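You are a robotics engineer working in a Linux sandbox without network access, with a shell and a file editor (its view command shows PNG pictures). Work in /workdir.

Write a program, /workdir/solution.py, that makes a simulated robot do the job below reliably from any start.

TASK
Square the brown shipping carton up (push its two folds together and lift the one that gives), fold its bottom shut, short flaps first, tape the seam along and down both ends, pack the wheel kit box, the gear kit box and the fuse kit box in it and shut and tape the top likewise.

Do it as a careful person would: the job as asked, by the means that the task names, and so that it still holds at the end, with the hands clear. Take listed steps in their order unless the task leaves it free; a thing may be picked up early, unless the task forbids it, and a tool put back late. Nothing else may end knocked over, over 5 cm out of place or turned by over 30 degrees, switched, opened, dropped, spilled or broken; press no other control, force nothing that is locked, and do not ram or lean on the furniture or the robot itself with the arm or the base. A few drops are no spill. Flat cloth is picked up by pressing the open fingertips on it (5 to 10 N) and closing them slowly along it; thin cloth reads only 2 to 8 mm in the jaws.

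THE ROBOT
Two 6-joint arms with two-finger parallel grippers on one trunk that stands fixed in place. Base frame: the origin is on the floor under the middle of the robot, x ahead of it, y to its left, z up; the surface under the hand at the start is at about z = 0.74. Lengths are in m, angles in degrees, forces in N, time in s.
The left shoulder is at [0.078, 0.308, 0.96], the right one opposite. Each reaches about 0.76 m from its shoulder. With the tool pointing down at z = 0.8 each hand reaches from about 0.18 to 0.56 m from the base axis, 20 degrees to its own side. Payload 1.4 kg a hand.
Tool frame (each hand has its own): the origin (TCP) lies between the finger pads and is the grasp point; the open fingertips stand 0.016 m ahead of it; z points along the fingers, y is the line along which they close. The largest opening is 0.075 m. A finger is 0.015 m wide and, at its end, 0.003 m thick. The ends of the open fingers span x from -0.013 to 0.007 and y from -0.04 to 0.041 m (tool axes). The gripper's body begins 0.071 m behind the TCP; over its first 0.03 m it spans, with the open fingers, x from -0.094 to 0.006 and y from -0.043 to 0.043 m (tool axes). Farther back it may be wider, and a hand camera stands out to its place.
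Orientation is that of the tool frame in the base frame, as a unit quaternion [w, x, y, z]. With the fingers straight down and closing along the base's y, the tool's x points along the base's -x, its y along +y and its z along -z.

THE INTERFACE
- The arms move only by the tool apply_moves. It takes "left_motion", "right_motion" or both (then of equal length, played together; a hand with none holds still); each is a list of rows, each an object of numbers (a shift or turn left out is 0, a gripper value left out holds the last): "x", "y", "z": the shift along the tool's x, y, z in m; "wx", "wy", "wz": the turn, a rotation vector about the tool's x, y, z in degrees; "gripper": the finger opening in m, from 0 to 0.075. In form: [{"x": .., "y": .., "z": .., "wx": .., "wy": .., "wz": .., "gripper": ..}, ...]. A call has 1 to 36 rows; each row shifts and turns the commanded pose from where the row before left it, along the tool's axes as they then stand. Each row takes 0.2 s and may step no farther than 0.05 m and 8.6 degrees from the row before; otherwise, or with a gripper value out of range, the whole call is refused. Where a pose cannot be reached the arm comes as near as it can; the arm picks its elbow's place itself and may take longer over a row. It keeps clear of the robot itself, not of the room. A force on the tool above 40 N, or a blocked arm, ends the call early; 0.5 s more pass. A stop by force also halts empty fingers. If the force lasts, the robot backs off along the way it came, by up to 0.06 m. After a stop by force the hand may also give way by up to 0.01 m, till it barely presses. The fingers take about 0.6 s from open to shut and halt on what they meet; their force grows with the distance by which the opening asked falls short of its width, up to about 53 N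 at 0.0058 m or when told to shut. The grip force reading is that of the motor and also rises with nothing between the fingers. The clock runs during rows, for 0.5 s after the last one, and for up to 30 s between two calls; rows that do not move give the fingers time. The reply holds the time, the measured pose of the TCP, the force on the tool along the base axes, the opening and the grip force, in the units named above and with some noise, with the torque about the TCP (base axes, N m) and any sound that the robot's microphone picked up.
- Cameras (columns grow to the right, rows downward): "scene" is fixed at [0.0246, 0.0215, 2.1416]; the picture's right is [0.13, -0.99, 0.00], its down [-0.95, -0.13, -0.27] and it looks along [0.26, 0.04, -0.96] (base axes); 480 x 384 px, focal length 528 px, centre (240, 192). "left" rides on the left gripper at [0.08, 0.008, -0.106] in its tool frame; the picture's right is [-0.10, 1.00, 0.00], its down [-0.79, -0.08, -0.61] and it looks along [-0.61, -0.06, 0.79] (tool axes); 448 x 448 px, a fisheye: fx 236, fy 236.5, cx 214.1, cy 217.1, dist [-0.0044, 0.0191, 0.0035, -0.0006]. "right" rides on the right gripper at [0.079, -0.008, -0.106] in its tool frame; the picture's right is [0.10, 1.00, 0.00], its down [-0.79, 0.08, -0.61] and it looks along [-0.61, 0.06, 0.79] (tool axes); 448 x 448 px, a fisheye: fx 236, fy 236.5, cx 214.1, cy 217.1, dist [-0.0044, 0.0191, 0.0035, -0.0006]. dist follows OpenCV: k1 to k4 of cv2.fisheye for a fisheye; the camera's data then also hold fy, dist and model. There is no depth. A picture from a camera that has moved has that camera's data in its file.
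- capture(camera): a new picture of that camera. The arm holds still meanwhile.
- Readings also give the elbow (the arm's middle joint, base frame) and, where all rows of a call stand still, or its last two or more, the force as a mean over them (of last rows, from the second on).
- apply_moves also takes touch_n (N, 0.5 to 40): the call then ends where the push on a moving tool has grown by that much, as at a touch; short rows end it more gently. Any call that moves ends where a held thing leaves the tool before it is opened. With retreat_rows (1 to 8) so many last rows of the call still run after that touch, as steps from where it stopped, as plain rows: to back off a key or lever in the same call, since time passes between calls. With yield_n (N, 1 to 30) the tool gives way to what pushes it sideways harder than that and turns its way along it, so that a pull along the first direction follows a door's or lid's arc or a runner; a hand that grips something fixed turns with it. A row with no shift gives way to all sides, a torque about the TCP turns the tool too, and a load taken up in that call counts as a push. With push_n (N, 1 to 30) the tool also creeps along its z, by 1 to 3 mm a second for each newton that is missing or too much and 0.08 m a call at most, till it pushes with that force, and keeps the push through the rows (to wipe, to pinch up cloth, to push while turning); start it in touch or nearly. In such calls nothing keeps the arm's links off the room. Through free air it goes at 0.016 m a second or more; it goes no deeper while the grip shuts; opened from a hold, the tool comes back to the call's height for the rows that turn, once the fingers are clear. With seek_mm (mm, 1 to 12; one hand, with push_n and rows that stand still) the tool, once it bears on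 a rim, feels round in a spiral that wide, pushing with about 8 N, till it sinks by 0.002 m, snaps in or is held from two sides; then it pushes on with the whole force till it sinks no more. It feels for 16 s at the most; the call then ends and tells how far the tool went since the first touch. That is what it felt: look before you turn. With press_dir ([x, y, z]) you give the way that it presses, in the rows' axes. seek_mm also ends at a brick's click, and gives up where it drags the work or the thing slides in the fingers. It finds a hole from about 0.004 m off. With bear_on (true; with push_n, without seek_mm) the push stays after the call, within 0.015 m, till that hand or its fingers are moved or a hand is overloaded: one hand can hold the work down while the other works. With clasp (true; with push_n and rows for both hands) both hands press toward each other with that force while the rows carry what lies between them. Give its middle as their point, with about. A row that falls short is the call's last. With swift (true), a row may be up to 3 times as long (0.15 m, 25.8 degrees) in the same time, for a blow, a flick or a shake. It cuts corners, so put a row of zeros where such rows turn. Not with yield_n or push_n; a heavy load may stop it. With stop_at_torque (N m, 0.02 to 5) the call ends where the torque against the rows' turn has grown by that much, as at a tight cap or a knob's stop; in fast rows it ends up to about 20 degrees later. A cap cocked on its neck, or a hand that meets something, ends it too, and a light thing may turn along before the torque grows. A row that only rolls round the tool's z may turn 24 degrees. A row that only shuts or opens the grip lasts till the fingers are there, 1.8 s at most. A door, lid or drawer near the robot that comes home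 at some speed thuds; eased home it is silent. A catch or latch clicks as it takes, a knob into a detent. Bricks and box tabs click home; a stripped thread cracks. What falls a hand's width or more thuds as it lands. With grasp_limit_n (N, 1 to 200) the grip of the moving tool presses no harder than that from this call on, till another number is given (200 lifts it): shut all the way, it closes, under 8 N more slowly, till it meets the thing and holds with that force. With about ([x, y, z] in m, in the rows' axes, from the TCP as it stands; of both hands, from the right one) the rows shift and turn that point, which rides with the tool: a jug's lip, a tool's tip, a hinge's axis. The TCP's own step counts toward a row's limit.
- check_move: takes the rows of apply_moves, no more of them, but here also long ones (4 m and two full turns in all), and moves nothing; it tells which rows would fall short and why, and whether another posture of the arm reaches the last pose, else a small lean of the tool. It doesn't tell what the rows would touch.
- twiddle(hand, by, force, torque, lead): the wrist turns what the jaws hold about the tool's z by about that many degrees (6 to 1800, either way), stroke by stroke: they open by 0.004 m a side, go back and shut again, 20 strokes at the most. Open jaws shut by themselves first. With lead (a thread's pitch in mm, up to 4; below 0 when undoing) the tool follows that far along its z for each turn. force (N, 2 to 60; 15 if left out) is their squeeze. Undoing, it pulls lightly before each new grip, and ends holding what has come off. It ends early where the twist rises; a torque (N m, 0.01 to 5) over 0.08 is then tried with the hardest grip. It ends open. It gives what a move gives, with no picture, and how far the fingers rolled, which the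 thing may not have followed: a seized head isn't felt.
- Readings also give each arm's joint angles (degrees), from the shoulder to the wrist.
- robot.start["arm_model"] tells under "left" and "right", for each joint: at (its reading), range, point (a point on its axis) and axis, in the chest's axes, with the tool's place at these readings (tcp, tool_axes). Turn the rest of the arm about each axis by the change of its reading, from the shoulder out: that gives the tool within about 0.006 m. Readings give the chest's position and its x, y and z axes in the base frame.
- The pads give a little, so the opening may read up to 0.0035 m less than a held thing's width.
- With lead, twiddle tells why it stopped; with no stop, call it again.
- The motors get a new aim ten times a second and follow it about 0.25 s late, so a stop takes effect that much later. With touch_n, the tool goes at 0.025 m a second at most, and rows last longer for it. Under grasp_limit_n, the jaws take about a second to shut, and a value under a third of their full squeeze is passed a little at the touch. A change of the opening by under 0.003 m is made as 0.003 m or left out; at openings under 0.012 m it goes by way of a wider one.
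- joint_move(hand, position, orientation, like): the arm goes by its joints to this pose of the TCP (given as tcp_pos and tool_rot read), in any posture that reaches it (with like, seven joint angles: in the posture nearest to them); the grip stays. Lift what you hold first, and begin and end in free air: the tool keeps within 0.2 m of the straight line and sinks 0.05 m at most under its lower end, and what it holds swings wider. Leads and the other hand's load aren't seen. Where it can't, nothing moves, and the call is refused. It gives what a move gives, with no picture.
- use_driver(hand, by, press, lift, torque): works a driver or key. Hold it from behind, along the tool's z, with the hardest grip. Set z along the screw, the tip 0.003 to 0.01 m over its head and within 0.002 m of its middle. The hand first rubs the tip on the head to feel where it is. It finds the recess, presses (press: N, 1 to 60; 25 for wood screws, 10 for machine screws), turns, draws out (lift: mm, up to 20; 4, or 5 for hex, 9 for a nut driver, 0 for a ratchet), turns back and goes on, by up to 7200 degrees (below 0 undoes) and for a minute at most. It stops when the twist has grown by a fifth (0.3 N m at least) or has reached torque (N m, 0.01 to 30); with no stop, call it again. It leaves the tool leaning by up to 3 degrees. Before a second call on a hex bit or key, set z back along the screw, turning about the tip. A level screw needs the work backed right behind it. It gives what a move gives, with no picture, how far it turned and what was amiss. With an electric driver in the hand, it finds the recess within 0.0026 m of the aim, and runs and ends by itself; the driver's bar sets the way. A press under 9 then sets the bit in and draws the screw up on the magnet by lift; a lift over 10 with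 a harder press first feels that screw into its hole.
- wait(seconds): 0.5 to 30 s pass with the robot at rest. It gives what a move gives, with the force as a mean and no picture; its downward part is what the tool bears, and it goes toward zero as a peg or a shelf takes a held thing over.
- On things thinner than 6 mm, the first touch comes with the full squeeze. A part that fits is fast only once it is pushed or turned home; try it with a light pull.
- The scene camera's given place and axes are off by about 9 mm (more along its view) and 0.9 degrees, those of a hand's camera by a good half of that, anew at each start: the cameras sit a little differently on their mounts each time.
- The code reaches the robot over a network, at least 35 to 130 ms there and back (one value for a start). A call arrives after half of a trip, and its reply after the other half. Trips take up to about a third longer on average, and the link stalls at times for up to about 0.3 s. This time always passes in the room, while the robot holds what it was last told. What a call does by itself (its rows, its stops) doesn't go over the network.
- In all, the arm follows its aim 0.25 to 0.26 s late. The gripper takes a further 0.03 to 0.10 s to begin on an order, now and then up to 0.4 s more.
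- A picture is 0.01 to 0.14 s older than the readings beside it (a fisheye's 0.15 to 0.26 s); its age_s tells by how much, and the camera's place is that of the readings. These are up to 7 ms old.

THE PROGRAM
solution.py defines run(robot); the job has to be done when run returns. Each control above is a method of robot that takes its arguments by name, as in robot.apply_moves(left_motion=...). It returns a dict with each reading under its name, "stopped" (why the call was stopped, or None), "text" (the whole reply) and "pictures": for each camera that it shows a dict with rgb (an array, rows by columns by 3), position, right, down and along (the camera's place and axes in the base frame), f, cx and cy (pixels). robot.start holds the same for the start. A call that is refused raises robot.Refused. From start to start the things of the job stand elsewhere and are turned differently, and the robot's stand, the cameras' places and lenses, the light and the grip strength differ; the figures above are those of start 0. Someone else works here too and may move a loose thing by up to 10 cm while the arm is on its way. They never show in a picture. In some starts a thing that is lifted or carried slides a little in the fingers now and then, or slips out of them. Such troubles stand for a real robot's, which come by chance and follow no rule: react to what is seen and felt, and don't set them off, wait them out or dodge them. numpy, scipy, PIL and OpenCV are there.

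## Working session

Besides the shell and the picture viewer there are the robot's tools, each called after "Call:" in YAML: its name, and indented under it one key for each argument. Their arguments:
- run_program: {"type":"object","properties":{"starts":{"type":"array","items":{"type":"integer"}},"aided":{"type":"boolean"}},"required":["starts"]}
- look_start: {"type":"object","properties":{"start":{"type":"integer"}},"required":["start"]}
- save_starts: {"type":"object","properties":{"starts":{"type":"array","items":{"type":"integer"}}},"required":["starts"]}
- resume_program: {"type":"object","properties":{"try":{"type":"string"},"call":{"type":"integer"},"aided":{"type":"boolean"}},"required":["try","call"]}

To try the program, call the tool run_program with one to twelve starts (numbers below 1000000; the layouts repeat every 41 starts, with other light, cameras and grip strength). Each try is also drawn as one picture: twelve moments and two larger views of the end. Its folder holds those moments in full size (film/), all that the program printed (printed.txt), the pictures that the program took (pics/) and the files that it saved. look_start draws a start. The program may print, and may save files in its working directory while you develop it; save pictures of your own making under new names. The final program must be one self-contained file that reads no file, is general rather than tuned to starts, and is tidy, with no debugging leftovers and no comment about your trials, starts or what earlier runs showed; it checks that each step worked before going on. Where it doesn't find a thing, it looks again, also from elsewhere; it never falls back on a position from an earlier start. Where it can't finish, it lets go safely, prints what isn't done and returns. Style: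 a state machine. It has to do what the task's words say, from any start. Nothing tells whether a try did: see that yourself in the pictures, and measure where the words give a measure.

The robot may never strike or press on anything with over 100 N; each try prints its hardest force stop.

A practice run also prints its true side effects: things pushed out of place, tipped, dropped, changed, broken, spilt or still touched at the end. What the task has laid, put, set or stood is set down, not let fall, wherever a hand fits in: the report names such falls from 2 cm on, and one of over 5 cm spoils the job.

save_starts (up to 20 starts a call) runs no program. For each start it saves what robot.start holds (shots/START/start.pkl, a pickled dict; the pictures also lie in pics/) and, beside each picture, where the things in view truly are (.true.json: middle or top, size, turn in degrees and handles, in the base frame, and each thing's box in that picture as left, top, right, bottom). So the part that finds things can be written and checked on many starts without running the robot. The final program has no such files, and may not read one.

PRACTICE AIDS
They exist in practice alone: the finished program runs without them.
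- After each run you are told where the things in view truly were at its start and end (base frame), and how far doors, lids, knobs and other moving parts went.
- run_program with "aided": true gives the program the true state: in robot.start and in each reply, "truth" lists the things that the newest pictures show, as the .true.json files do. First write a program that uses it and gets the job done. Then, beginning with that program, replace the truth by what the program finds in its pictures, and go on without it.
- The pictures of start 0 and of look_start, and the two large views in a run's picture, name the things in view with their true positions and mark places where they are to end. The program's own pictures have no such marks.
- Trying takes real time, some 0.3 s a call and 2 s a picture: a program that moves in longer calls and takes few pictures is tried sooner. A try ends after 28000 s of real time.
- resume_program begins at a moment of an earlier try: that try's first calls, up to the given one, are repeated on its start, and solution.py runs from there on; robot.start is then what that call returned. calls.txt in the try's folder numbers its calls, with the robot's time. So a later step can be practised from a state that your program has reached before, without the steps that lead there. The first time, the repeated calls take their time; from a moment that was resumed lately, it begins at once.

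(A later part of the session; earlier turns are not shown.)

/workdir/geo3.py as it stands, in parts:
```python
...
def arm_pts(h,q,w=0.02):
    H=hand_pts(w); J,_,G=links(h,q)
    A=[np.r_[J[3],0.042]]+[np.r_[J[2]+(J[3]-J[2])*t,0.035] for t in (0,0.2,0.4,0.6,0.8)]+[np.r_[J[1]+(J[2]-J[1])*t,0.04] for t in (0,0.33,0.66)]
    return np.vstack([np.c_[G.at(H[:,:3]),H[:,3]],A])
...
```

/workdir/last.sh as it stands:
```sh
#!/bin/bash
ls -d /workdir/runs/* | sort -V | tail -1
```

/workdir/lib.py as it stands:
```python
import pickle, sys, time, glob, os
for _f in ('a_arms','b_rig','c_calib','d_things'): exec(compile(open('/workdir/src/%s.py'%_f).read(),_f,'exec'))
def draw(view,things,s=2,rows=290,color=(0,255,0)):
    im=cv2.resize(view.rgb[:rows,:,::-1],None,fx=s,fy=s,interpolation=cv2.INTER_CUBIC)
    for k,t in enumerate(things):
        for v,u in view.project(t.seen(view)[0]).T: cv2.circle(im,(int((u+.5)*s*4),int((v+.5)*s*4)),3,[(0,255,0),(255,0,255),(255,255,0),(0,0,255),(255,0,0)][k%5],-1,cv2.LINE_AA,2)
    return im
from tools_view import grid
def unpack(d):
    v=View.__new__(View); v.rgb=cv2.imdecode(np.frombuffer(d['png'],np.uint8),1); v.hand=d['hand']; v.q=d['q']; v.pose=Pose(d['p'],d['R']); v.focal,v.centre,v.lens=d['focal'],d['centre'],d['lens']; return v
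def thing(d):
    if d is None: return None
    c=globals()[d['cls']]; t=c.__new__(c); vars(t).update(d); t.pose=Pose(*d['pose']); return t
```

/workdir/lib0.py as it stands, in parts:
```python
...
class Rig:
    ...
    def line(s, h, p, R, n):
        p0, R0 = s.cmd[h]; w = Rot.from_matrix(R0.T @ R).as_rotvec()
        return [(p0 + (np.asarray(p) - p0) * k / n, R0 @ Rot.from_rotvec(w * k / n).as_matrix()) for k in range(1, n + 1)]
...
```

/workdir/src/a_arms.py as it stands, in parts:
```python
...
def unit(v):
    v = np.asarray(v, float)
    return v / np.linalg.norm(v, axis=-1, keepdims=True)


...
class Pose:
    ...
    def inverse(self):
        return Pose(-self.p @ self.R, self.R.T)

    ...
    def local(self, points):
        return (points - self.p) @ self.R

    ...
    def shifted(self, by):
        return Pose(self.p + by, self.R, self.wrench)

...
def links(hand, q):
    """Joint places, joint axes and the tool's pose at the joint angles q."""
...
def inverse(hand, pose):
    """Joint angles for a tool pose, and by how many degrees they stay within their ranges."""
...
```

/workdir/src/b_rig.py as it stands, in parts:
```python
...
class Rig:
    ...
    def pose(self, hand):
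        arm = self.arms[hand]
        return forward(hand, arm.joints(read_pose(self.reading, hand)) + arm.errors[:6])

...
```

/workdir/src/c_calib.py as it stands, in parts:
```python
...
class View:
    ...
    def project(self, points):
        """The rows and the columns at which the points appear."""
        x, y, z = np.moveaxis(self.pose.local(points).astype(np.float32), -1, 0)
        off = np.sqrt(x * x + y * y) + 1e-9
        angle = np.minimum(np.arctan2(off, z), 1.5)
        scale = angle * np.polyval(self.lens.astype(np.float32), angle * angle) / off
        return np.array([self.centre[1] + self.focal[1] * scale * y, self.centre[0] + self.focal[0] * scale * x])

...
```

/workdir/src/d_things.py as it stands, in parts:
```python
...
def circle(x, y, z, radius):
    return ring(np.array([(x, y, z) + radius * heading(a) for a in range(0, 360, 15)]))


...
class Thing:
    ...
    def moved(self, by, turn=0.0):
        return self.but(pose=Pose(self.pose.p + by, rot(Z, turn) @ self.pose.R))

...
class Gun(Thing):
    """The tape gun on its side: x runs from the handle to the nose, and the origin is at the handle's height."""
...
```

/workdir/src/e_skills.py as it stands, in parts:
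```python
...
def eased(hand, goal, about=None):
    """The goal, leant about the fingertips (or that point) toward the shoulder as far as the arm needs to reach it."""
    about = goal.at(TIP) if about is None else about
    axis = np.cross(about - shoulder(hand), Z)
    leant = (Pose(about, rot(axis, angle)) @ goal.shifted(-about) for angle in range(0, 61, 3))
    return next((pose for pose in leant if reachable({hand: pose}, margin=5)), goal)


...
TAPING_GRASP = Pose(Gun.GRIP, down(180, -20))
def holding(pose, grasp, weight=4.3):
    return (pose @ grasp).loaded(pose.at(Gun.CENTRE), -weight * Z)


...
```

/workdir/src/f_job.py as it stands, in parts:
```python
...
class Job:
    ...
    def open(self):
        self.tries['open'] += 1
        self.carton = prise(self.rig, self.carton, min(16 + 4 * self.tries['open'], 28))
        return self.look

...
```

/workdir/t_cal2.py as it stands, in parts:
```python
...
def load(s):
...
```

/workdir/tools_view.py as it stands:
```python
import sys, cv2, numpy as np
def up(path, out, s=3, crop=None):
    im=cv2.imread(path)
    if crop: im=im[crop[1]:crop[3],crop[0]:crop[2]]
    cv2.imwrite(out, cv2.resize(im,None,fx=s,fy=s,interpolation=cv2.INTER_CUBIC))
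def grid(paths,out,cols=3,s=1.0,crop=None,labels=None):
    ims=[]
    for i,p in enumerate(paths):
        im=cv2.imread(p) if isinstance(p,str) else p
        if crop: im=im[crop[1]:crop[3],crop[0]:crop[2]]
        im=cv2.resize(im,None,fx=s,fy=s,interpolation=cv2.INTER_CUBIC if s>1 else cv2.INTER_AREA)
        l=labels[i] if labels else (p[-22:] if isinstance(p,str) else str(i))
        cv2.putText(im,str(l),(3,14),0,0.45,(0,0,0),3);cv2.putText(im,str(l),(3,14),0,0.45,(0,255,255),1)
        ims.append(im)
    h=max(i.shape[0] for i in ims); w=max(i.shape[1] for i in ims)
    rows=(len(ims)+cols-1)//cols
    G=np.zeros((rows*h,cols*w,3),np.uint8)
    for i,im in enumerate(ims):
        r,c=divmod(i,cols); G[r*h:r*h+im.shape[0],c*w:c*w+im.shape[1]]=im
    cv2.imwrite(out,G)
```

```bash
cd /workdir && for d in runs/056_*; do echo "#### $d"; grep -Ev '^  \. ' $d/log.txt | grep -Ev '^  [fr] (whe|gea|fus)' | cut -c1-200 | tail -32; done
```

```text
#### runs/056_start19
== survey #0 t0
!! [('state', 1347), ('survey', 1081), ('move', 279), ('_send', 1244), ('send', 290), ('call', 239), ('call', 1230), ('call', 67), ('_answer', 53)] Refused('0.0751 is not a number from 0 to 0.075')
== end #1 t0
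#### runs/056_start2
== survey #0 t0
  f Car [0.519 -0.355 0.742] y102 t0 sp2 -- e[-5 -12] -2 fit0.33
  f Gun [0.590 -0.645 0.765] y6 e[-12 -13] 0 fit0.40
  gauge [0.005 0.000 -0.004] -1.6
  r Car [0.513 -0.368 0.743] y101 t0 sp2 -- e[-2 2] 1 fit0.24
== lay #27 t53
  r Car [0.418 -0.330 0.743] y89 t0 sp2 -- e[-4 3] -0 fit0.33
== lay #33 t66
  r Car [0.410 -0.324 0.743] y90 t0 sp2 -- e[-3 0] -0 fit0.42
== open #39 t78
   >> #41 stops so far: 1, the hardest at 40 N | stopped in row 13 (left hand): the force on the tool passed its limit at 40 N (the readings are from after the stop); the commanded pose is now the mea
!! [('state', 1347), ('open', 1130), ('prise', 775), ('move', 279), ('_send', 1244), ('send', 290), ('call', 246)] Trouble('stopped in row 13 (left hand): the force on the tool passed its limit at 40 
== end #41 t85
#### runs/056_start6
  gauge [-0.003 -0.006 -0.004] 2.0
  r Car [0.372 -0.195 0.742] y105 t0 sp2 -- e[-1 1] -0 fit0.39
== lay #27 t53
  r Car [0.388 -0.150 0.742] y92 t0 sp2 -- e[-4 1] -1 fit0.35
== open #33 t65
  r Car [0.398 -0.130 0.792] y90 t0 sp44 -- e[1 -2] -1 s1 f[0 0 0 0] fit0.29
== square #42 t87
  r Car [0.394 -0.079 0.815] y91 t0 sp91 -- e[2 1] -1 s-1 f[0 0 0 0] fit0.27
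== tumble #52 t115
  r Car [0.385 -0.048 0.862] y97 t1 sp78 -- e[-3 25] -0 s13 f[0 0 0 0] fit0.15
== fold_short #61 t134
  r Car [0.383 -0.048 0.862] y96 t1 sp87 [1 -2 56 0]- e[-6 1] 0 s-9 f[-1 2 -6 0] fit0.16
== fold_short #77 t155
  r Car [0.384 -0.050 0.862] y96 t1 sp88 [56 -2 56 -1]- e[-4 7] 0 s-1 f[-6 0 0 1] fit0.25
== fold_short #92 t175
  r Car [0.384 -0.049 0.862] y96 t1 sp88 [98 -2 98 -1]- e[-3 7] 0 s0 f[-8 0 -8 0] fit0.19
== fold_long #99 t197
  r Car [0.431 -0.099 0.862] y126 t1 sp88 [98 -2 98 -1]- e[-2 5] -1 s-0 f[0 0 0 0] fit0.34
== fold_long #106 t213
  r Car [0.430 -0.099 0.862] y126 t1 sp87 [98 -1 98 52]- e[0 7] 1 s0 f[0 0 0 -2] fit0.30
== fold_long #121 t237
  r Car [0.424 -0.102 0.862] y129 t1 sp87 [98 52 98 52]- e[0 7] -1 s0 f[0 -2 0 0] fit0.30
== fold_long #136 t259
== tape #136 t259
  r Gun [0.403 -0.480 0.765] y1 e[4 0] 0 fit0.64
  r Gun [0.405 -0.481 0.765] y26 e[3 2] -1 fit0.60
   >> #153 the right forearm leant on something, up to 17 N
   >> #156 rrip
   >> #157 rrrip
   >> #161 right hand out of reach, approached as far as the arm can: row 35 (row 35: the arm would meet the other arm; short by 0.007 m and 1.0 degrees) | rrrrrip
!! [('state', 1347), ('tape', 1199), ('tape', 986), ('move', 279), ('_send', 1244), ('send', 290), ('call', 246)] Trouble('an arm fell short')
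== end #161 t332
#### runs/056_start7
== survey #0 t0
  f Car [0.374 -0.212 0.742] y85 t0 sp2 -- e[17 12] 2 fit0.31
  f Gun [0.442 -0.481 0.765] y1 e[26 16] 3 fit0.37
  gauge [0.012 0.000 -0.004] 1.5
  r Car [0.391 -0.201 0.742] y86 t0 sp2 -- e[-1 2] -0 fit0.27
== lay #27 t53
  r Car [0.395 -0.142 0.742] y93 t0 sp2 -- e[-4 2] -0 fit0.25
== open #33 t65
  r Car [0.395 -0.120 0.792] y94 t0 sp44 -- e[-1 -2] 0 s1 f[0 0 0 0] fit0.20
== square #42 t89
  r Car [0.390 -0.060 0.815] y94 t0 sp91 -- e[1 7] 0 s-1 f[0 0 0 0] fit0.22
== tumble #52 t118
  r Car [0.378 -0.047 0.862] y93 t1 sp85 -- e[-3 1] 1 s6 f[0 0 0 0] fit0.13
== fold_short #61 t137
  r Car [0.376 -0.046 0.862] y92 t1 sp87 [1 -1 51 0]- e[-4 9] 1 s-2 f[-1 1 -1 0] fit0.17
== fold_short #76 t158
  r Car [0.376 -0.048 0.862] y92 t1 sp88 [54 -1 51 -1]- e[-4 8] 0 s-0 f[-4 0 0 1] fit0.20
== fold_short #91 t178
  r Car [0.376 -0.048 0.862] y92 t1 sp88 [98 -1 98 -1]- e[-4 8] 0 s0 f[-8 0 -8 0] fit0.14
== fold_long #98 t200
  r Car [0.432 -0.098 0.862] y125 t1 sp87 [98 -1 98 -1]- e[-3 3] -2 s0 f[0 0 0 0] fit0.23
== fold_long #105 t218
  r Car [0.430 -0.098 0.862] y125 t1 sp87 [98 -1 98 52]- e[1 8] -0 s0 f[0 0 0 -2] fit0.16
== fold_long #120 t242
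  r Car [0.425 -0.102 0.862] y127 t1 sp87 [98 52 98 52]- e[-3 -5] -2 s0 f[0 -2 0 0] fit0.22
== fold_long #134 t265
== tape #134 t265
  r Gun [0.466 -0.469 0.765] y3 e[0 1] -1 fit0.59
  r Gun [0.463 -0.471 0.765] y32 e[-1 3] -1 fit0.52
   >> #151 the right forearm leant on something, up to 21 N | stops so far: 1 | stopped in row 8 (right hand): the arm was blocked; the commanded pose is now the measured one
!! [('state', 1347), ('tape', 1198), ('move', 279), ('_send', 1244), ('send', 290), ('call', 246)] Trouble('stopped in row 8 (right hand): the arm was blocked; the commanded pose is now the measured o
== end #151 t300
```

```bash
cd /workdir && grep -A12 '== open' runs/056_start2/log.txt | cut -c1-150; grep -A40 '== tape' runs/056_start7/log.txt | tail -12 | cut -c1-150; grep -A60 '== tape' runs/056_start6/log.txt | tail -24 | cut -c1-150; cat geo3.py
```

```text
== open #39 t78
  . #40 prise:8 l p[0.413 -0.122 0.788] e[4 3 2] er[0 -1 0] F[2 -1 2] ff[0 0 0] g0
  . #40 prise:8 r p[0.403 -0.526 0.786] e[-4 1 0] er[0 0 0] F[-6 2 0] ff[0 0 0] g0
   >> #41 stops so far: 1, the hardest at 40 N | stopped in row 13 (left hand): the force on the tool passed its limit at 40 N (the readings are from 
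  . #41 prise:9 l p[0.407 -0.147 0.740] e[-2 -11 4] er[-2 0 0] F[2 -2 -1] ff[0 20 5] g0
  . #41 prise:9 r p[0.405 -0.522 0.738] e[-1 -7 2] er[-1 0 0] F[-1 0 3] ff[0 -20 3] g0
!! [('state', 1347), ('open', 1130), ('prise', 775), ('move', 279), ('_send', 1244), ('send', 290), ('call', 246)] Trouble('stopped in row 13 (left ha
== end #41 t85
  . #140 take_gun:2 r p[0.424 -0.485 0.749] e[4 1 0] er[0 -1 1] F[0 0 2] ff[0 0 0] g60
  . #142 turn_gun:5 r p[0.439 -0.507 0.768] e[4 0 7] er[-1 -1 -1] F[-6 5 -3] ff[0 0 -4] g22
  . #143 lay_gun:1 r p[0.437 -0.507 0.752] e[1 0 2] er[0 0 0] F[1 0 3] ff[0 0 0] g22
  . #145 lay_gun:3 r p[0.440 -0.509 0.848] e[5 -2 -1] er[-1 -1 0] F[0 0 -3] ff[0 0 0] g60
  . #146 find_gun:2 r p[0.466 -0.474 0.947] e[1 1 1] er[0 0 1] F[-9 4 -5] ff[0 0 0] g75
  r Gun [0.463 -0.471 0.765] y32 e[-1 3] -1 fit0.52
  . #148 take_gun:1 r p[0.432 -0.501 0.836] e[0 4 -4] er[0 1 2] F[5 -5 -1] ff[0 0 0] g60
  . #149 take_gun:2 r p[0.434 -0.503 0.750] e[1 2 0] er[0 0 0] F[0 0 2] ff[0 0 0] g60
   >> #151 the right forearm leant on something, up to 21 N | stops so far: 1 | stopped in row 8 (right hand): the arm was blocked; the commanded pose
  . #151 tape:11 r p[0.425 -0.505 0.884] e[-7 0 -16] er[0 3 -1] F[-1 0 -2] ff[0 0 -4] g22
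!! [('state', 1347), ('tape', 1198), ('move', 279), ('_send', 1244), ('send', 290), ('call', 246)] Trouble('stopped in row 8 (right hand): the arm was
== end #151 t300
  . #141 take_gun:1 r p[0.357 -0.491 0.838] e[-4 7 -1] er[1 1 -2] F[5 -2 -2] ff[0 0 0] g60
  . #142 take_gun:2 r p[0.362 -0.497 0.750] e[1 0 1] er[0 0 1] F[1 -1 2] ff[0 0 0] g60
  . #144 turn_gun:5 r p[0.376 -0.517 0.765] e[3 -1 4] er[-1 0 -1] F[-6 5 -3] ff[0 0 -4] g22
  . #145 lay_gun:1 r p[0.374 -0.517 0.752] e[1 -2 3] er[-1 0 0] F[0 0 3] ff[0 0 0] g22
  . #147 lay_gun:3 r p[0.380 -0.520 0.849] e[7 -5 -1] er[-1 -1 0] F[0 1 -4] ff[0 0 0] g60
  . #148 find_gun:2 r p[0.401 -0.488 0.944] e[-2 0 -2] er[0 0 0] F[-2 1 -3] ff[0 0 0] g75
  r Gun [0.405 -0.481 0.765] y26 e[3 2] -1 fit0.60
  . #150 take_gun:1 r p[0.373 -0.512 0.836] e[-2 1 -4] er[0 0 0] F[4 -5 -1] ff[0 0 0] g60
  . #151 take_gun:2 r p[0.375 -0.514 0.749] e[0 -1 -1] er[0 0 -1] F[-1 -1 3] ff[0 0 0] g60
   >> #153 the right forearm leant on something, up to 17 N
  . #153 tape:11 r p[0.373 -0.516 0.896] e[-2 -3 -4] er[-1 1 -1] F[0 2 -7] ff[0 0 -4] g22
  . #154 tape:4 r p[0.564 -0.257 1.198] e[-5 3 0] er[1 1 0] F[-8 1 -11] ff[0 0 -4] g22
  . #155 tape:5 r p[0.569 -0.258 1.043] e[0 1 -1] er[0 1 0] F[5 -4 -1] ff[0 0 -4] g22
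   >> #156 rrip
  . #156 tape:6 r p[0.526 -0.207 1.115] e[-2 1 1] er[0 1 0] F[8 -3 0] ff[0 0 -4] g22
   >> #157 rrrip
  . #157 tape:6 r p[0.455 -0.115 1.113] e[4 -3 -3] er[-1 -1 0] F[6 0 5] ff[0 0 4] g22
  . #158 tape:9 l p[0.399 -0.069 0.937] e[3 -1 -6] er[0 0 0] F[-1 0 -3] ff[0 0 0] g70
  . #159 tape:10 l p[0.487 0.002 0.956] e[7 2 1] er[1 -2 1] F[-8 2 -3] ff[0 0 0] g0
  . #160 tape:11 l p[0.440 -0.028 0.921] e[-6 -2 3] er[-1 1 -1] F[1 4 23] ff[0 0 16] g0
   >> #161 right hand out of reach, approached as far as the arm can: row 35 (row 35: the arm would meet the other arm; short by 0.007 m and 1.0 degre
  . #161 tape:12 r p[0.296 0.078 1.057] e[6 -10 -5] er[-1 1 0] F[0 -7 3] ff[0 0 4] g22
!! [('state', 1347), ('tape', 1199), ('tape', 986), ('move', 279), ('_send', 1244), ('send', 290), ('call', 246)] Trouble('an arm fell short')
== end #161 t332
"""clearance model on src/"""
def hand_pts(w):
    P=[]
    for s in (-1,1):
        P+=[(-0.003,s*(w/2+0.0015),0.012,0.003),(0.003,s*(w/2+0.012),-0.03,0.004),(-0.04,s*(w/2+0.012),-0.03,0.004),(-0.07,s*(w/2+0.015),-0.055,0.004),(0.003,s*(w/2+0.026),-0.068,0.004)]
        P+=[(x,s*0.043,z,0.004) for x in (-0.09,-0.044,0.002) for z in (-0.075,-0.098)]
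    P+=[(-0.044,0,-0.125,0.032),(-0.044,0,-0.167,0.042),(0.08,0,-0.112,0.02),(0.03,0,-0.112,0.01)]
    return np.array(P)
def arm_pts(h,q,w=0.02):
    H=hand_pts(w); J,_,G=links(h,q)
    A=[np.r_[J[3],0.042]]+[np.r_[J[2]+(J[3]-J[2])*t,0.035] for t in (0,0.2,0.4,0.6,0.8)]+[np.r_[J[1]+(J[2]-J[1])*t,0.04] for t in (0,0.33,0.66)]
    return np.vstack([np.c_[G.at(H[:,:3]),H[:,3]],A])
def boxd(P,c,half,R=np.eye(3)):
    d=np.abs((P[:,:3]-c)@R)-half
    return np.linalg.norm(np.maximum(d,0),axis=1)+np.minimum(d.max(1),0)-P[:,3]
def B(x0,x1,y0,y1,z0,z1): return (np.array([x0+x1,y0+y1,z0+z1])/2,np.array([x1-x0,y1-y0,z1-z0])/2,np.eye(3))
def room(W,kits=True):
    x,y=W; Rl=rot(Z,3.4)@rot(Y,20)
    r=dict(table=B(x-0.2,x+0.5,y-0.875,y+0.1,0.6,0.74),kits=B(x-0.115,x+0.12,y-0.05,y+0.05,0.7,0.79),bench=B(x-0.2,x+0.5,y+0.14,y+0.8,0.6,0.85),board=B(x-0.14,x+0.12,y+0.155,y+0.36,0.6,0.88),heatgun=B(x+0.17,x+0.35,y+0.33,y+0.5,0.6,1.15),
      leaflet=(np.array([x+0.178,y-0.157,0.74])+Rl@np.array([0.02,0,0.14]),np.array([0.02,0.21,0.142]),Rl),slab=B(-0.3,0.16,-0.45,0.45,0.85,0.91),mast=B(-0.05,0.05,-0.05,0.05,0.9,1.6))
    if not kits: del r['kits']
    return r
def clear(P,obs):
    d={k:boxd(P[:-3] if k=='slab' else P,*v).min() for k,v in obs.items()}; k=min(d,key=d.get); return d[k],k
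def apart(A,B): return (np.linalg.norm(A[:,None,:3]-B[None,:,:3],axis=2)-A[:,None,3]-B[None,:,3]).min()
```

View /workdir/runs/056_start7/film.png

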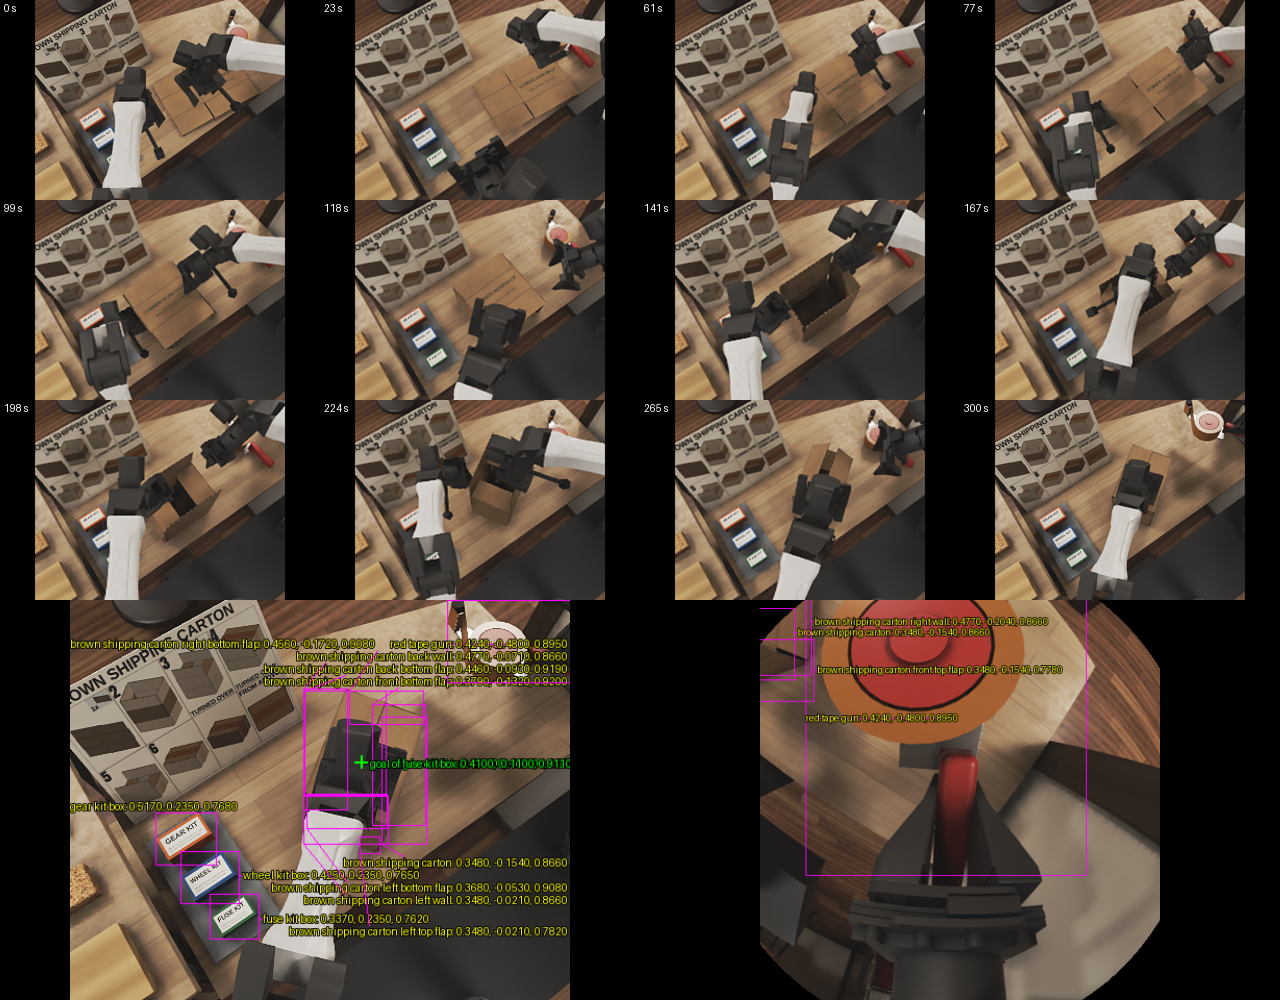

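```bash
cd /workdir && grep -h "leant" runs/0[3-5]*/log.txt | cut -c1-120 | sort | uniq -c | head -20; grep -l leant runs/*/log.txt; head -c 600 runs/056_start7/calls.txt; tail -3 runs/056_start7/calls.txt | cut -c1-600; cat > /tmp/t.py <<'E'
exec(open('/workdir/lib.py').read()); exec(open('/workdir/src/e_skills.py').read())
np.set_printoptions(precision=3,suppress=True)
for p,y in (((0.463,-0.471),32),((0.405,-0.481),26),((0.427,-0.532),22)):
    g=Gun().moved(np.r_[p,0],y)
    for up in (0,0.04,0.08,0.12,0.15):
        G=holding(g.pose.shifted(up*Z),TAPING_GRASP)
        if up==0.15: G=eased('right',G)
        q,m=inverse('right',G); print(p,up,np.round(q),round(m),links('right',q)[0][2:5].round(3).tolist())
E
python3 /tmp/t.py; grep -B3 -A3 leant runs/054_start32/log.txt | cut -c1-150
```

```text
      1    >> #151 the right forearm leant on something, up to 21 N | stops so far: 1 | stopped in row 8 (right hand): the arm w
      1    >> #153 the right forearm leant on something, up to 17 N
      1    >> #207 the left forearm leant on something, up to 10 N
      1    >> #279 the right forearm leant on something, up to 5 N
      1    >> #280 the right forearm leant on something, up to 7 N
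runs/053_start32/log.txt
runs/054_start32/log.txt
runs/056_start6/log.txt
runs/056_start7/log.txt
1 4.0 s apply_moves
2 4.2 s capture
3 4.3 s capture
4 8.6 s apply_moves
5 8.7 s capture
6 8.8 s capture
7 14.1 s apply_moves
8 14.2 s capture
9 14.3 s capture
10 18.7 s apply_moves
11 18.8 s capture
12 19.0 s capture
13 23.5 s apply_moves
14 23.6 s capture
15 23.8 s capture
16 27.6 s apply_moves
17 27.7 s capture
18 27.9 s capture
19 30.9 s apply_moves
20 31.1 s capture
21 31.2 s capture
22 34.7 s apply_moves
23 35.0 s capture
24 35.1 s capture
25 53.3 s apply_moves
26 53.4 s capture
27 53.5 s capture
28 56.7 s apply_moves
29 60.6 s apply_moves
30 62.6 s apply_moves
31 65.3 s apply_moves
32 65149 295.8 s apply_moves
150 297.0 s apply_moves
151 299.6 s apply_moves
(0.463, -0.471) 0 [-43.  43. 104.  27.  71. 106.] 11 [[0.207, -0.435, 1.154], [0.341, -0.559, 0.98], [0.346, -0.564, 0.907]]
(0.463, -0.471) 0.04 [-43.  37. 103.  34.  71. 106.] 11 [[0.192, -0.422, 1.17], [0.341, -0.559, 1.02], [0.346, -0.564, 0.947]]
(0.463, -0.471) 0.08 [-43.  33. 100.  42.  71. 106.] 11 [[0.179, -0.41, 1.183], [0.341, -0.559, 1.06], [0.346, -0.564, 0.987]]
(0.463, -0.471) 0.12 [-43.  29.  96.  50.  71. 106.] 11 [[0.168, -0.4, 1.191], [0.341, -0.559, 1.1], [0.346, -0.564, 1.027]]
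(0.463, -0.471) 0.15 [-43.  27.  92.  56.  71. 106.] 11 [[0.162, -0.394, 1.196], [0.341, -0.559, 1.13], [0.346, -0.564, 1.057]]
(0.405, -0.481) 0 [-50.  36. 119.  21.  71. 105.] 12 [[0.172, -0.433, 1.175], [0.275, -0.556, 0.98], [0.279, -0.561, 0.907]]
(0.405, -0.481) 0.04 [-50.  29. 117.  29.  71. 105.] 12 [[0.155, -0.414, 1.191], [0.275, -0.556, 1.02], [0.279, -0.561, 0.947]]
(0.405, -0.481) 0.08 [-50.  24. 114.  37.  71. 105.] 12 [[0.141, -0.396, 1.202], [0.275, -0.556, 1.06], [0.279, -0.561, 0.987]]
(0.405, -0.481) 0.12 [-50.  19. 110.  46.  71. 105.] 12 [[0.129, -0.382, 1.209], [0.275, -0.556, 1.1], [0.279, -0.561, 1.027]]
(0.405, -0.481) 0.15 [-50.  17. 106.  52.  71. 105.] 12 [[0.122, -0.374, 1.213], [0.275, -0.556, 1.13], [0.279, -0.561, 1.057]]
(0.427, -0.532) 0 [-52.  42. 106.  26.  71. 107.] 10 [[0.181, -0.455, 1.156], [0.291, -0.598, 0.98], [0.296, -0.603, 0.907]]
(0.427, -0.532) 0.04 [-52.  36. 105.  33.  71. 107.] 10 [[0.168, -0.439, 1.173], [0.291, -0.598, 1.02], [0.296, -0.603, 0.947]]
(0.427, -0.532) 0.08 [-52.  31. 102.  41.  71. 107.] 10 [[0.157, -0.425, 1.185], [0.291, -0.598, 1.06], [0.296, -0.603, 0.987]]
(0.427, -0.532) 0.12 [-52.  28.  98.  49.  71. 107.] 10 [[0.148, -0.413, 1.194], [0.291, -0.598, 1.1], [0.296, -0.603, 1.027]]
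(0.427, -0.532) 0.15 [-52.  26.  94.  55.  71. 107.] 10 [[0.142, -0.406, 1.198], [0.291, -0.598, 1.13], [0.296, -0.603, 1.057]]
  . #276 stow:7 r p[0.422 -0.268 0.952] e[1 -2 -1] er[0 0 -1] F[-4 -1 -5] ff[0 0 -1] g54
  . #277 stow:8 r p[0.420 -0.268 0.895] e[0 -2 1] er[0 1 0] F[0 -1 1] ff[0 0 -1] g54
  . #278 set_kit:1 r p[0.417 -0.269 0.765] e[-3 -2 2] er[0 1 0] F[0 0 1] ff[0 0 -1] g54
   >> #279 the right forearm leant on something, up to 5 N
  . #279 set_kit:2 r p[0.420 -0.268 0.757] e[0 -1 4] er[0 0 0] F[-1 0 6] ff[0 0 2] g54
   >> #280 the right forearm leant on something, up to 7 N
  . #281 set_kit:4 r p[0.422 -0.268 0.788] e[1 -2 0] er[0 0 0] F[-2 1 -4] ff[0 0 0] g60
  . #282 set_kit:5 r p[0.427 -0.268 0.935] e[7 -1 2] er[0 -1 0] F[0 0 -2] ff[0 0 0] g60
  . #283 look:2 l p[0.310 -0.142 1.021] e[-1 0 -1] er[0 0 0] F[-4 8 -4] ff[0 0 0] g75
```

```bash
cd /workdir && ls runs/056_start7/film runs/056_start7/pics | tr '\n' ' '; cat tools_view.py; cat vp.sh
```

```text
runs/056_start7/film: 00_0s.png 01_23s.png 02_61s.png 03_77s.png 04_99s.png 05_118s.png 06_141s.png 07_167s.png 08_198s.png 09_224s.png 10_265s.png 11_300s.png  runs/056_start7/pics: 000_left.json 000_left.png 000_right.json 000_right.png 000_scene.json 000_scene.png 002_left.json 002_left.png 003_right.json 003_right.png 006_left.json 006_left.png 007_right.json 007_right.png 010_left.json 010_left.png 011_right.json 011_right.png 013_left.json 013_left.png 014_right.json 014_right.png 017_left.json 017_left.png 018_right.json 018_right.png 020_left.json 020_left.png 021_right.json 021_right.png 024_left.json 024_left.png 025_right.json 025_right.png 027_left.json 027_left.png 028_right.json 028_right.png 031_left.json 031_left.png 032_right.json 032_right.png 038_left.json 038_left.png 039_right.json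 039_right.png 051_left.json 051_left.png 052_right.json 052_right.png 065_left.json 065_left.png 066_right.json 066_right.png 076_left.json 076_left.png 077_right.json 077_right.png 094_left.json 094_left.png 095_right.json 095_right.png 111_left.json 111_left.png 112_right.json 112_right.png 120_left.json 120_left.png 121_right.json 121_right.png 128_left.json 128_left.png 129_right.json 129_right.png 145_left.json 145_left.png 146_right.json 146_right.png 161_left.json 161_left.png 162_right.json 162_right.png 166_right.json 166_right.png 176_right.json 176_right.png import sys, cv2, numpy as np
def up(path, out, s=3, crop=None):
    im=cv2.imread(path)
    if crop: im=im[crop[1]:crop[3],crop[0]:crop[2]]
    cv2.imwrite(out, cv2.resize(im,None,fx=s,fy=s,interpolation=cv2.INTER_CUBIC))
def grid(paths,out,cols=3,s=1.0,crop=None,labels=None):
    ims=[]
    for i,p in enumerate(paths):
        im=cv2.imread(p) if isinstance(p,str) else p
        if crop: im=im[crop[1]:crop[3],crop[0]:crop[2]]
        im=cv2.resize(im,None,fx=s,fy=s,interpolation=cv2.INTER_CUBIC if s>1 else cv2.INTER_AREA)
        l=labels[i] if labels else (p[-22:] if isinstance(p,str) else str(i))
        cv2.putText(im,str(l),(3,14),0,0.45,(0,0,0),3);cv2.putText(im,str(l),(3,14),0,0.45,(0,255,255),1)
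        ims.append(im)
    h=max(i.shape[0] for i in ims); w=max(i.shape[1] for i in ims)
    rows=(len(ims)+cols-1)//cols
    G=np.zeros((rows*h,cols*w,3),np.uint8)
    for i,im in enumerate(ims):
        r,c=divmod(i,cols); G[r*h:r*h+im.shape[0],c*w:c*w+im.shape[1]]=im
    cv2.imwrite(out,G)
#!/bin/bash
# vp.sh cam n cols scale [crop]  -> v/a.png of last n pictures of that camera in last run
python3 -c "
from tools_view import *
import glob,subprocess
d='${RUN}' or subprocess.check_output('./last.sh').decode().strip()
p=sorted(glob.glob(d+'/pics/*$1.png'))[-$2:]
grid(p,'v/a.png',$3,$4,${5:-None},[x.split('/')[-1][:-4] for x in p])"
```

```bash
cd /workdir && python3 -c "
from tools_view import *
import glob
d='runs/056_start7/pics/'
p=[d+n+'.png' for n in '003_right 007_right 010_left 013_left 017_left 020_left 014_right 018_right 166_right'.split()]
grid([cv2.rotate(cv2.imread(x),cv2.ROTATE_180) for x in p],'v/a.png',3,0.9,None,[x.split('/')[-1][:-4] for x in p])"
```

```text
(no output)
```

View /workdir/v/a.png

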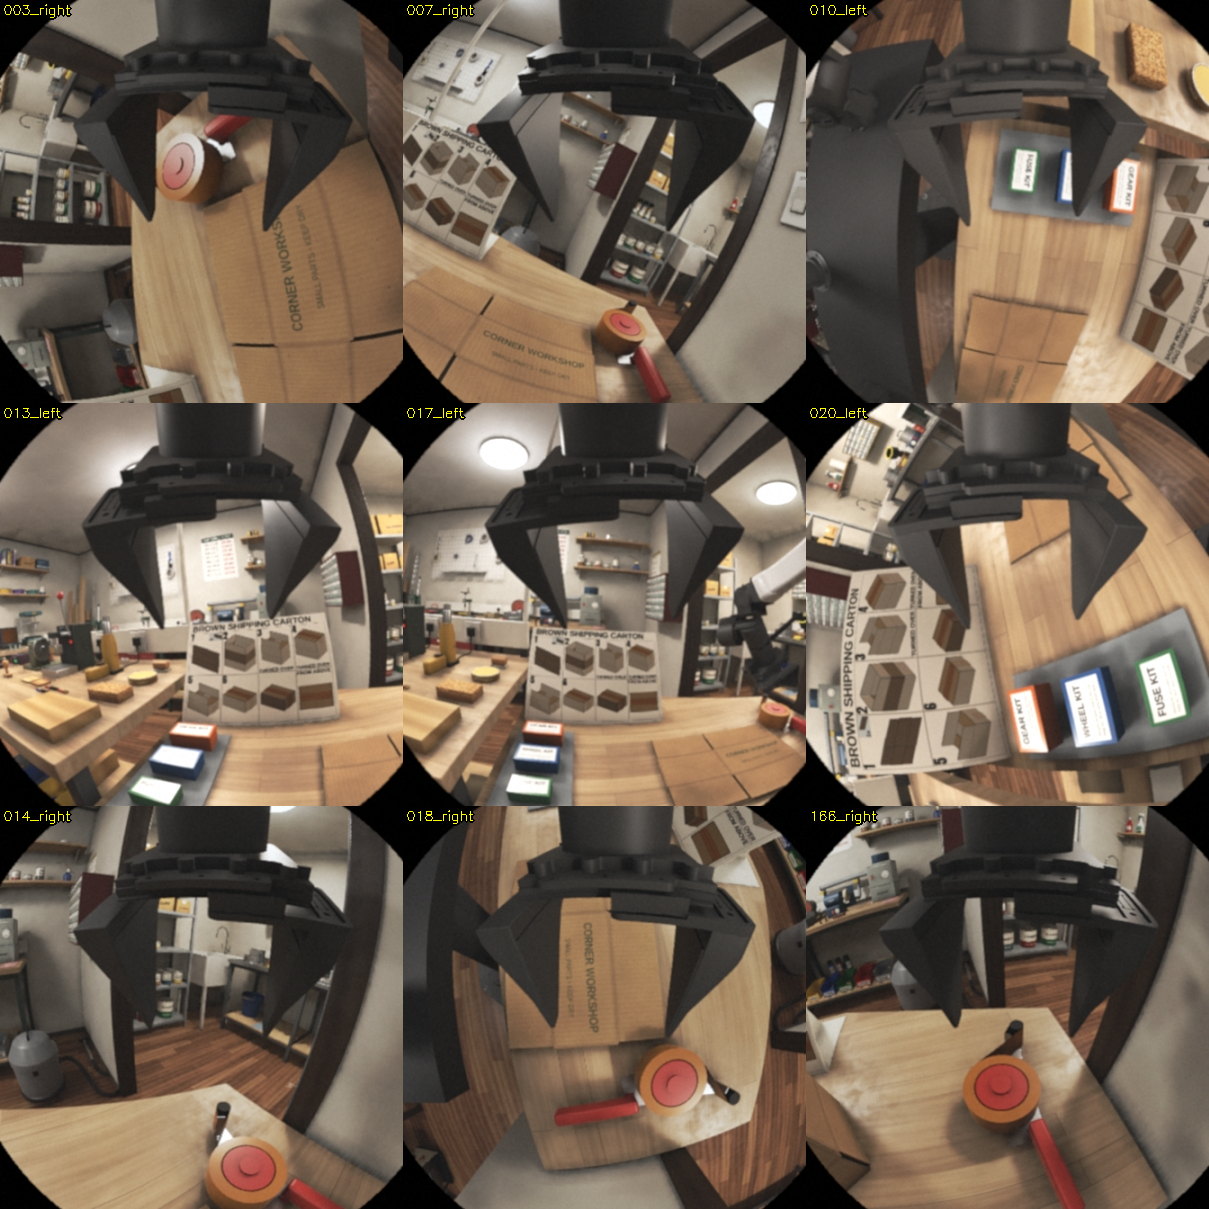

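```bash
cd /workdir && cat > /tmp/t.py <<'E'
exec(open('/workdir/lib.py').read())
L=pickle.load(open('runs/056_start7/looks.pkl','rb'))
V=[unpack(v) for v in L[0]['views']]
# render the plane y=const from each view (x right->left, z up)
def plane(v,y,s=500):
    xs=np.arange(-0.2,0.9,1/s); zs=np.arange(1.7,0.6,-1/s)
    P=np.stack(np.broadcast_arrays(xs[None],y,zs[:,None]),-1)
    r,c=v.project(P); im=cv2.remap(v.rgb[...,::-1].copy(),c.astype(np.float32),r.astype(np.float32),1)
    im[v.pose.local(P)[...,2]<0.02]=0
    for x in np.arange(0,0.9,0.2): cv2.line(im,(int((x+.2)*s),0),(int((x+.2)*s),12),(0,255,0)); cv2.putText(im,'%.1f'%x,(int((x+.2)*s),30),0,.5,(0,255,0))
    for z in np.arange(.8,1.7,0.2): cv2.line(im,(0,int((1.7-z)*s)),(12,int((1.7-z)*s)),(0,255,0)); cv2.putText(im,'%.1f'%z,(14,int((1.7-z)*s)),0,.5,(0,255,0))
    return im
sc=[]
for k,v in enumerate(V):
    P=np.array([[x,-0.68,z] for x in (0.1,0.2,0.3,0.4) for z in (1.0,1.1,1.2,1.3)])
    r,c=v.project(P); ok=ndimage.map_coordinates(v.clear,[r,c],order=0)*(v.pose.local(P)[:,2]>0); print(k,v.hand,ok.sum(),v.pose.p.round(2)); sc.append(ok.sum())
best=np.argsort(sc)[::-1][:4]
grid([plane(V[k],-0.68) for k in best],'v/a.png',2,1,None,best)
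E
python3 /tmp/t.py
```

```text
0 left 0 [0.44 0.06 1.15]
1 right 0 [ 0.32 -0.28  1.  ]
2 left 1 [0.25 0.09 0.97]
3 right 4 [ 0.15 -0.23  1.04]
4 left 0 [0.35 0.21 1.12]
5 right 0 [ 0.41 -0.37  1.02]
6 left 0 [0.15 0.06 1.04]
7 right 0 [ 0.46 -0.3   1.05]
8 left 0 [0.08 0.15 1.1 ]
9 right 0 [ 0.41 -0.34  1.07]
10 left 0 [0.32 0.21 1.01]
11 right 0 [ 0.39 -0.26  1.11]
12 left 0 [0.44 0.15 0.98]
13 right 0 [ 0.44 -0.3   1.06]
14 left 8 [0.42 0.41 1.01]
15 right 0 [ 0.31 -0.61  1.03]Traceback (most recent call last):
  File "/tmp/t.py", line 18, in <module>
    grid([plane(V[k],-0.68) for k in best],'v/a.png',2,1,None,best)
    ~~~~^^^^^^^^^^^^^^^^^^^^^^^^^^^^^^^^^^^^^^^^^^^^^^^^^^^^^^^^^^^
  File "/workdir/tools_view.py", line 12, in grid
    l=labels[i] if labels else (p[-22:] if isinstance(p,str) else str(i))
                   ^^^^^^
ValueError: The truth value of an array with more than one element is ambiguous. Use a.any() or a.all()
```

View /workdir/v/a.png

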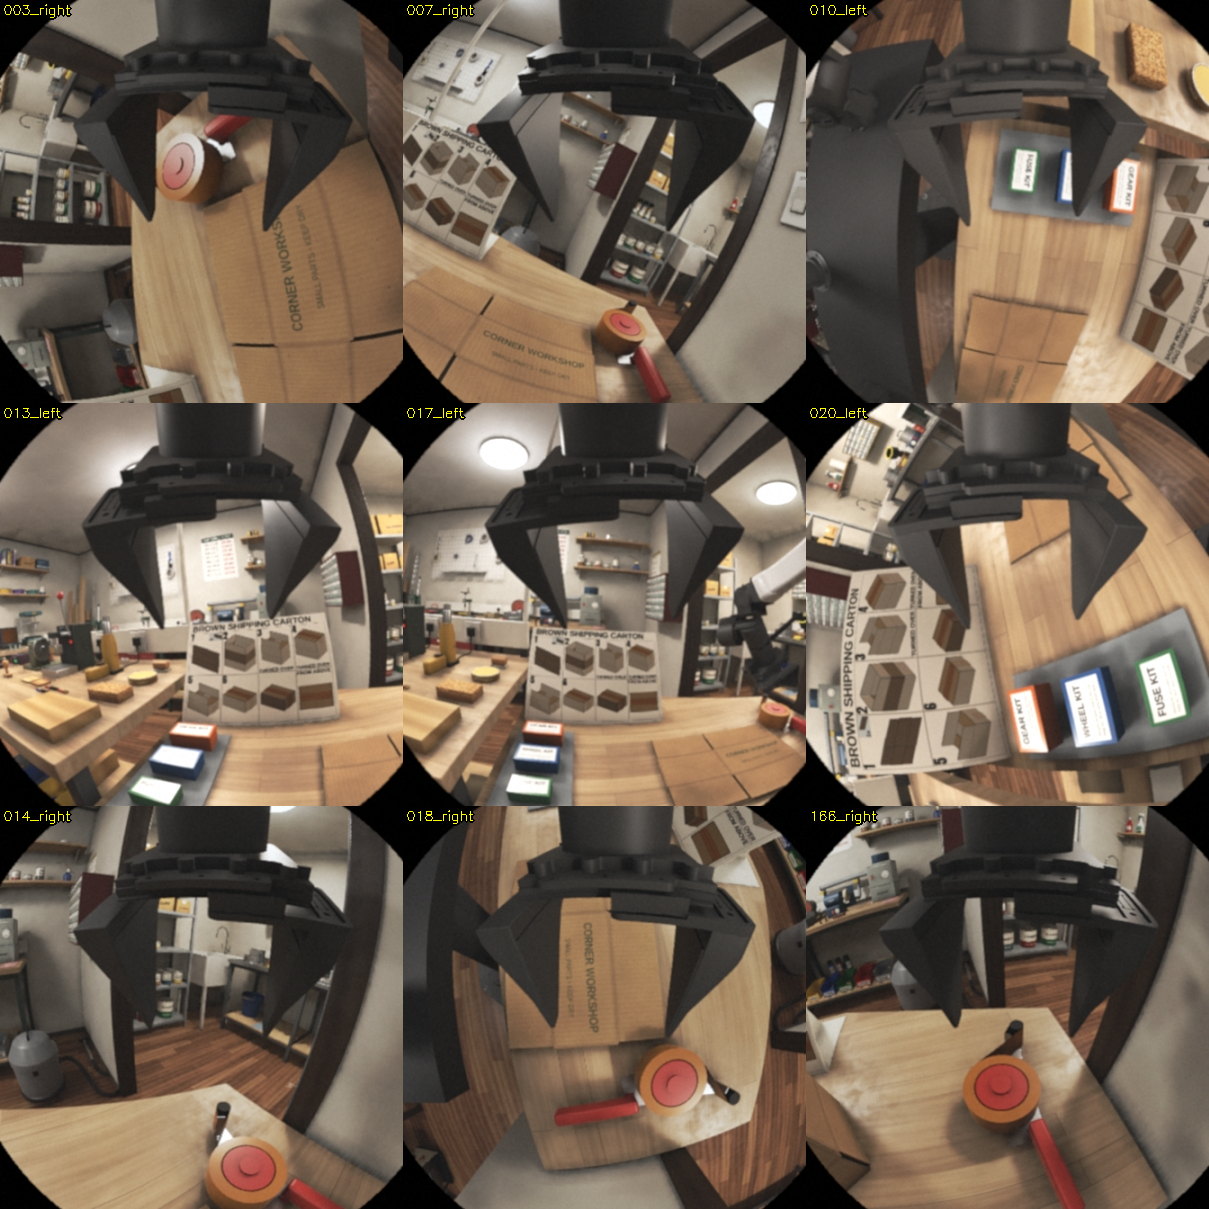

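```bash
cd /workdir && sed -i 's/print(k,v.hand,ok.sum(),v.pose.p.round(2)); //; s/^best=.*/best=[3,14]/; s/^grid.*/grid([plane(V[k],-0.66) for k in best],"v\/a.png",2,1)/' /tmp/t.py && python3 /tmp/t.py && echo ok
```

```text
ok
```

View /workdir/v/a.png

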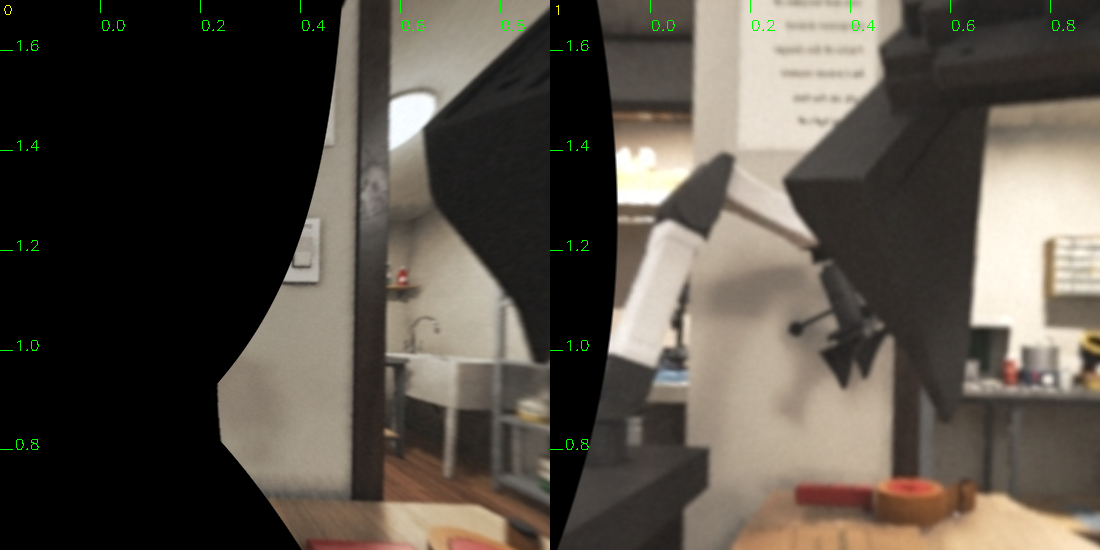

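```bash
cd /workdir; cat > /tmp/t.py <<'E'
exec(open('/workdir/lib.py').read()); exec(open('geo3.py').read())
out=[]
L=pickle.load(open('runs/056_start7/looks.pkl','rb'))
V=[unpack(v) for v in L[0]['views']]
for l in L[5:]:
    if l['views'] and len(l['views'])==2: V+=[unpack(v) for v in l['views']]
c=[]
for k in range(0,len(V),2):
    for v,o in ((V[k],V[k+1]),(V[k+1],V[k])):
        J=links(o.hand,o.q)[0]; P=J[3:5]
        r,cc=v.project(P); ok=ndimage.map_coordinates(v.clear,[r,cc],order=0).all() and (v.pose.local(P)[:,2]>0).all()
        if ok: c.append((np.linalg.norm(P[0]-v.pose.p),v,o))
c.sort(key=lambda t:t[0]); print([round(t[0],2) for t in c])
for d,v,o in c[:1]+c[-3:]:
    J,A,G=links(o.hand,o.q); ctr=J[4]; z=unit(ctr-v.pose.p); x=unit(np.cross(z,Z)); y=np.cross(z,x)
    u=np.arange(-0.25,0.25,0.001); P=ctr+u[None,:,None]*x+u[:,None,None]*y
    r,cc=v.project(P); im=cv2.remap(v.rgb[...,::-1].copy(),cc.astype(np.float32),r.astype(np.float32),2)
    im=(255*(im/255.)**0.6).astype(np.uint8)
    for p in arm_pts(o.hand,o.q,0.075):
        w=p[:3]-v.pose.p; s=np.linalg.norm(ctr-v.pose.p)/(w@z); cv2.circle(im,(int(250+1000*s*(w@x)),int(250+1000*s*(w@y))),int(1000*s*p[3]),(0,255,0),1)
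    out.append(im)
grid(out,'v/a.png',2,1)
E
python3 /tmp/t.py && echo ok
```

```text
[np.float64(0.51)]
ok
```

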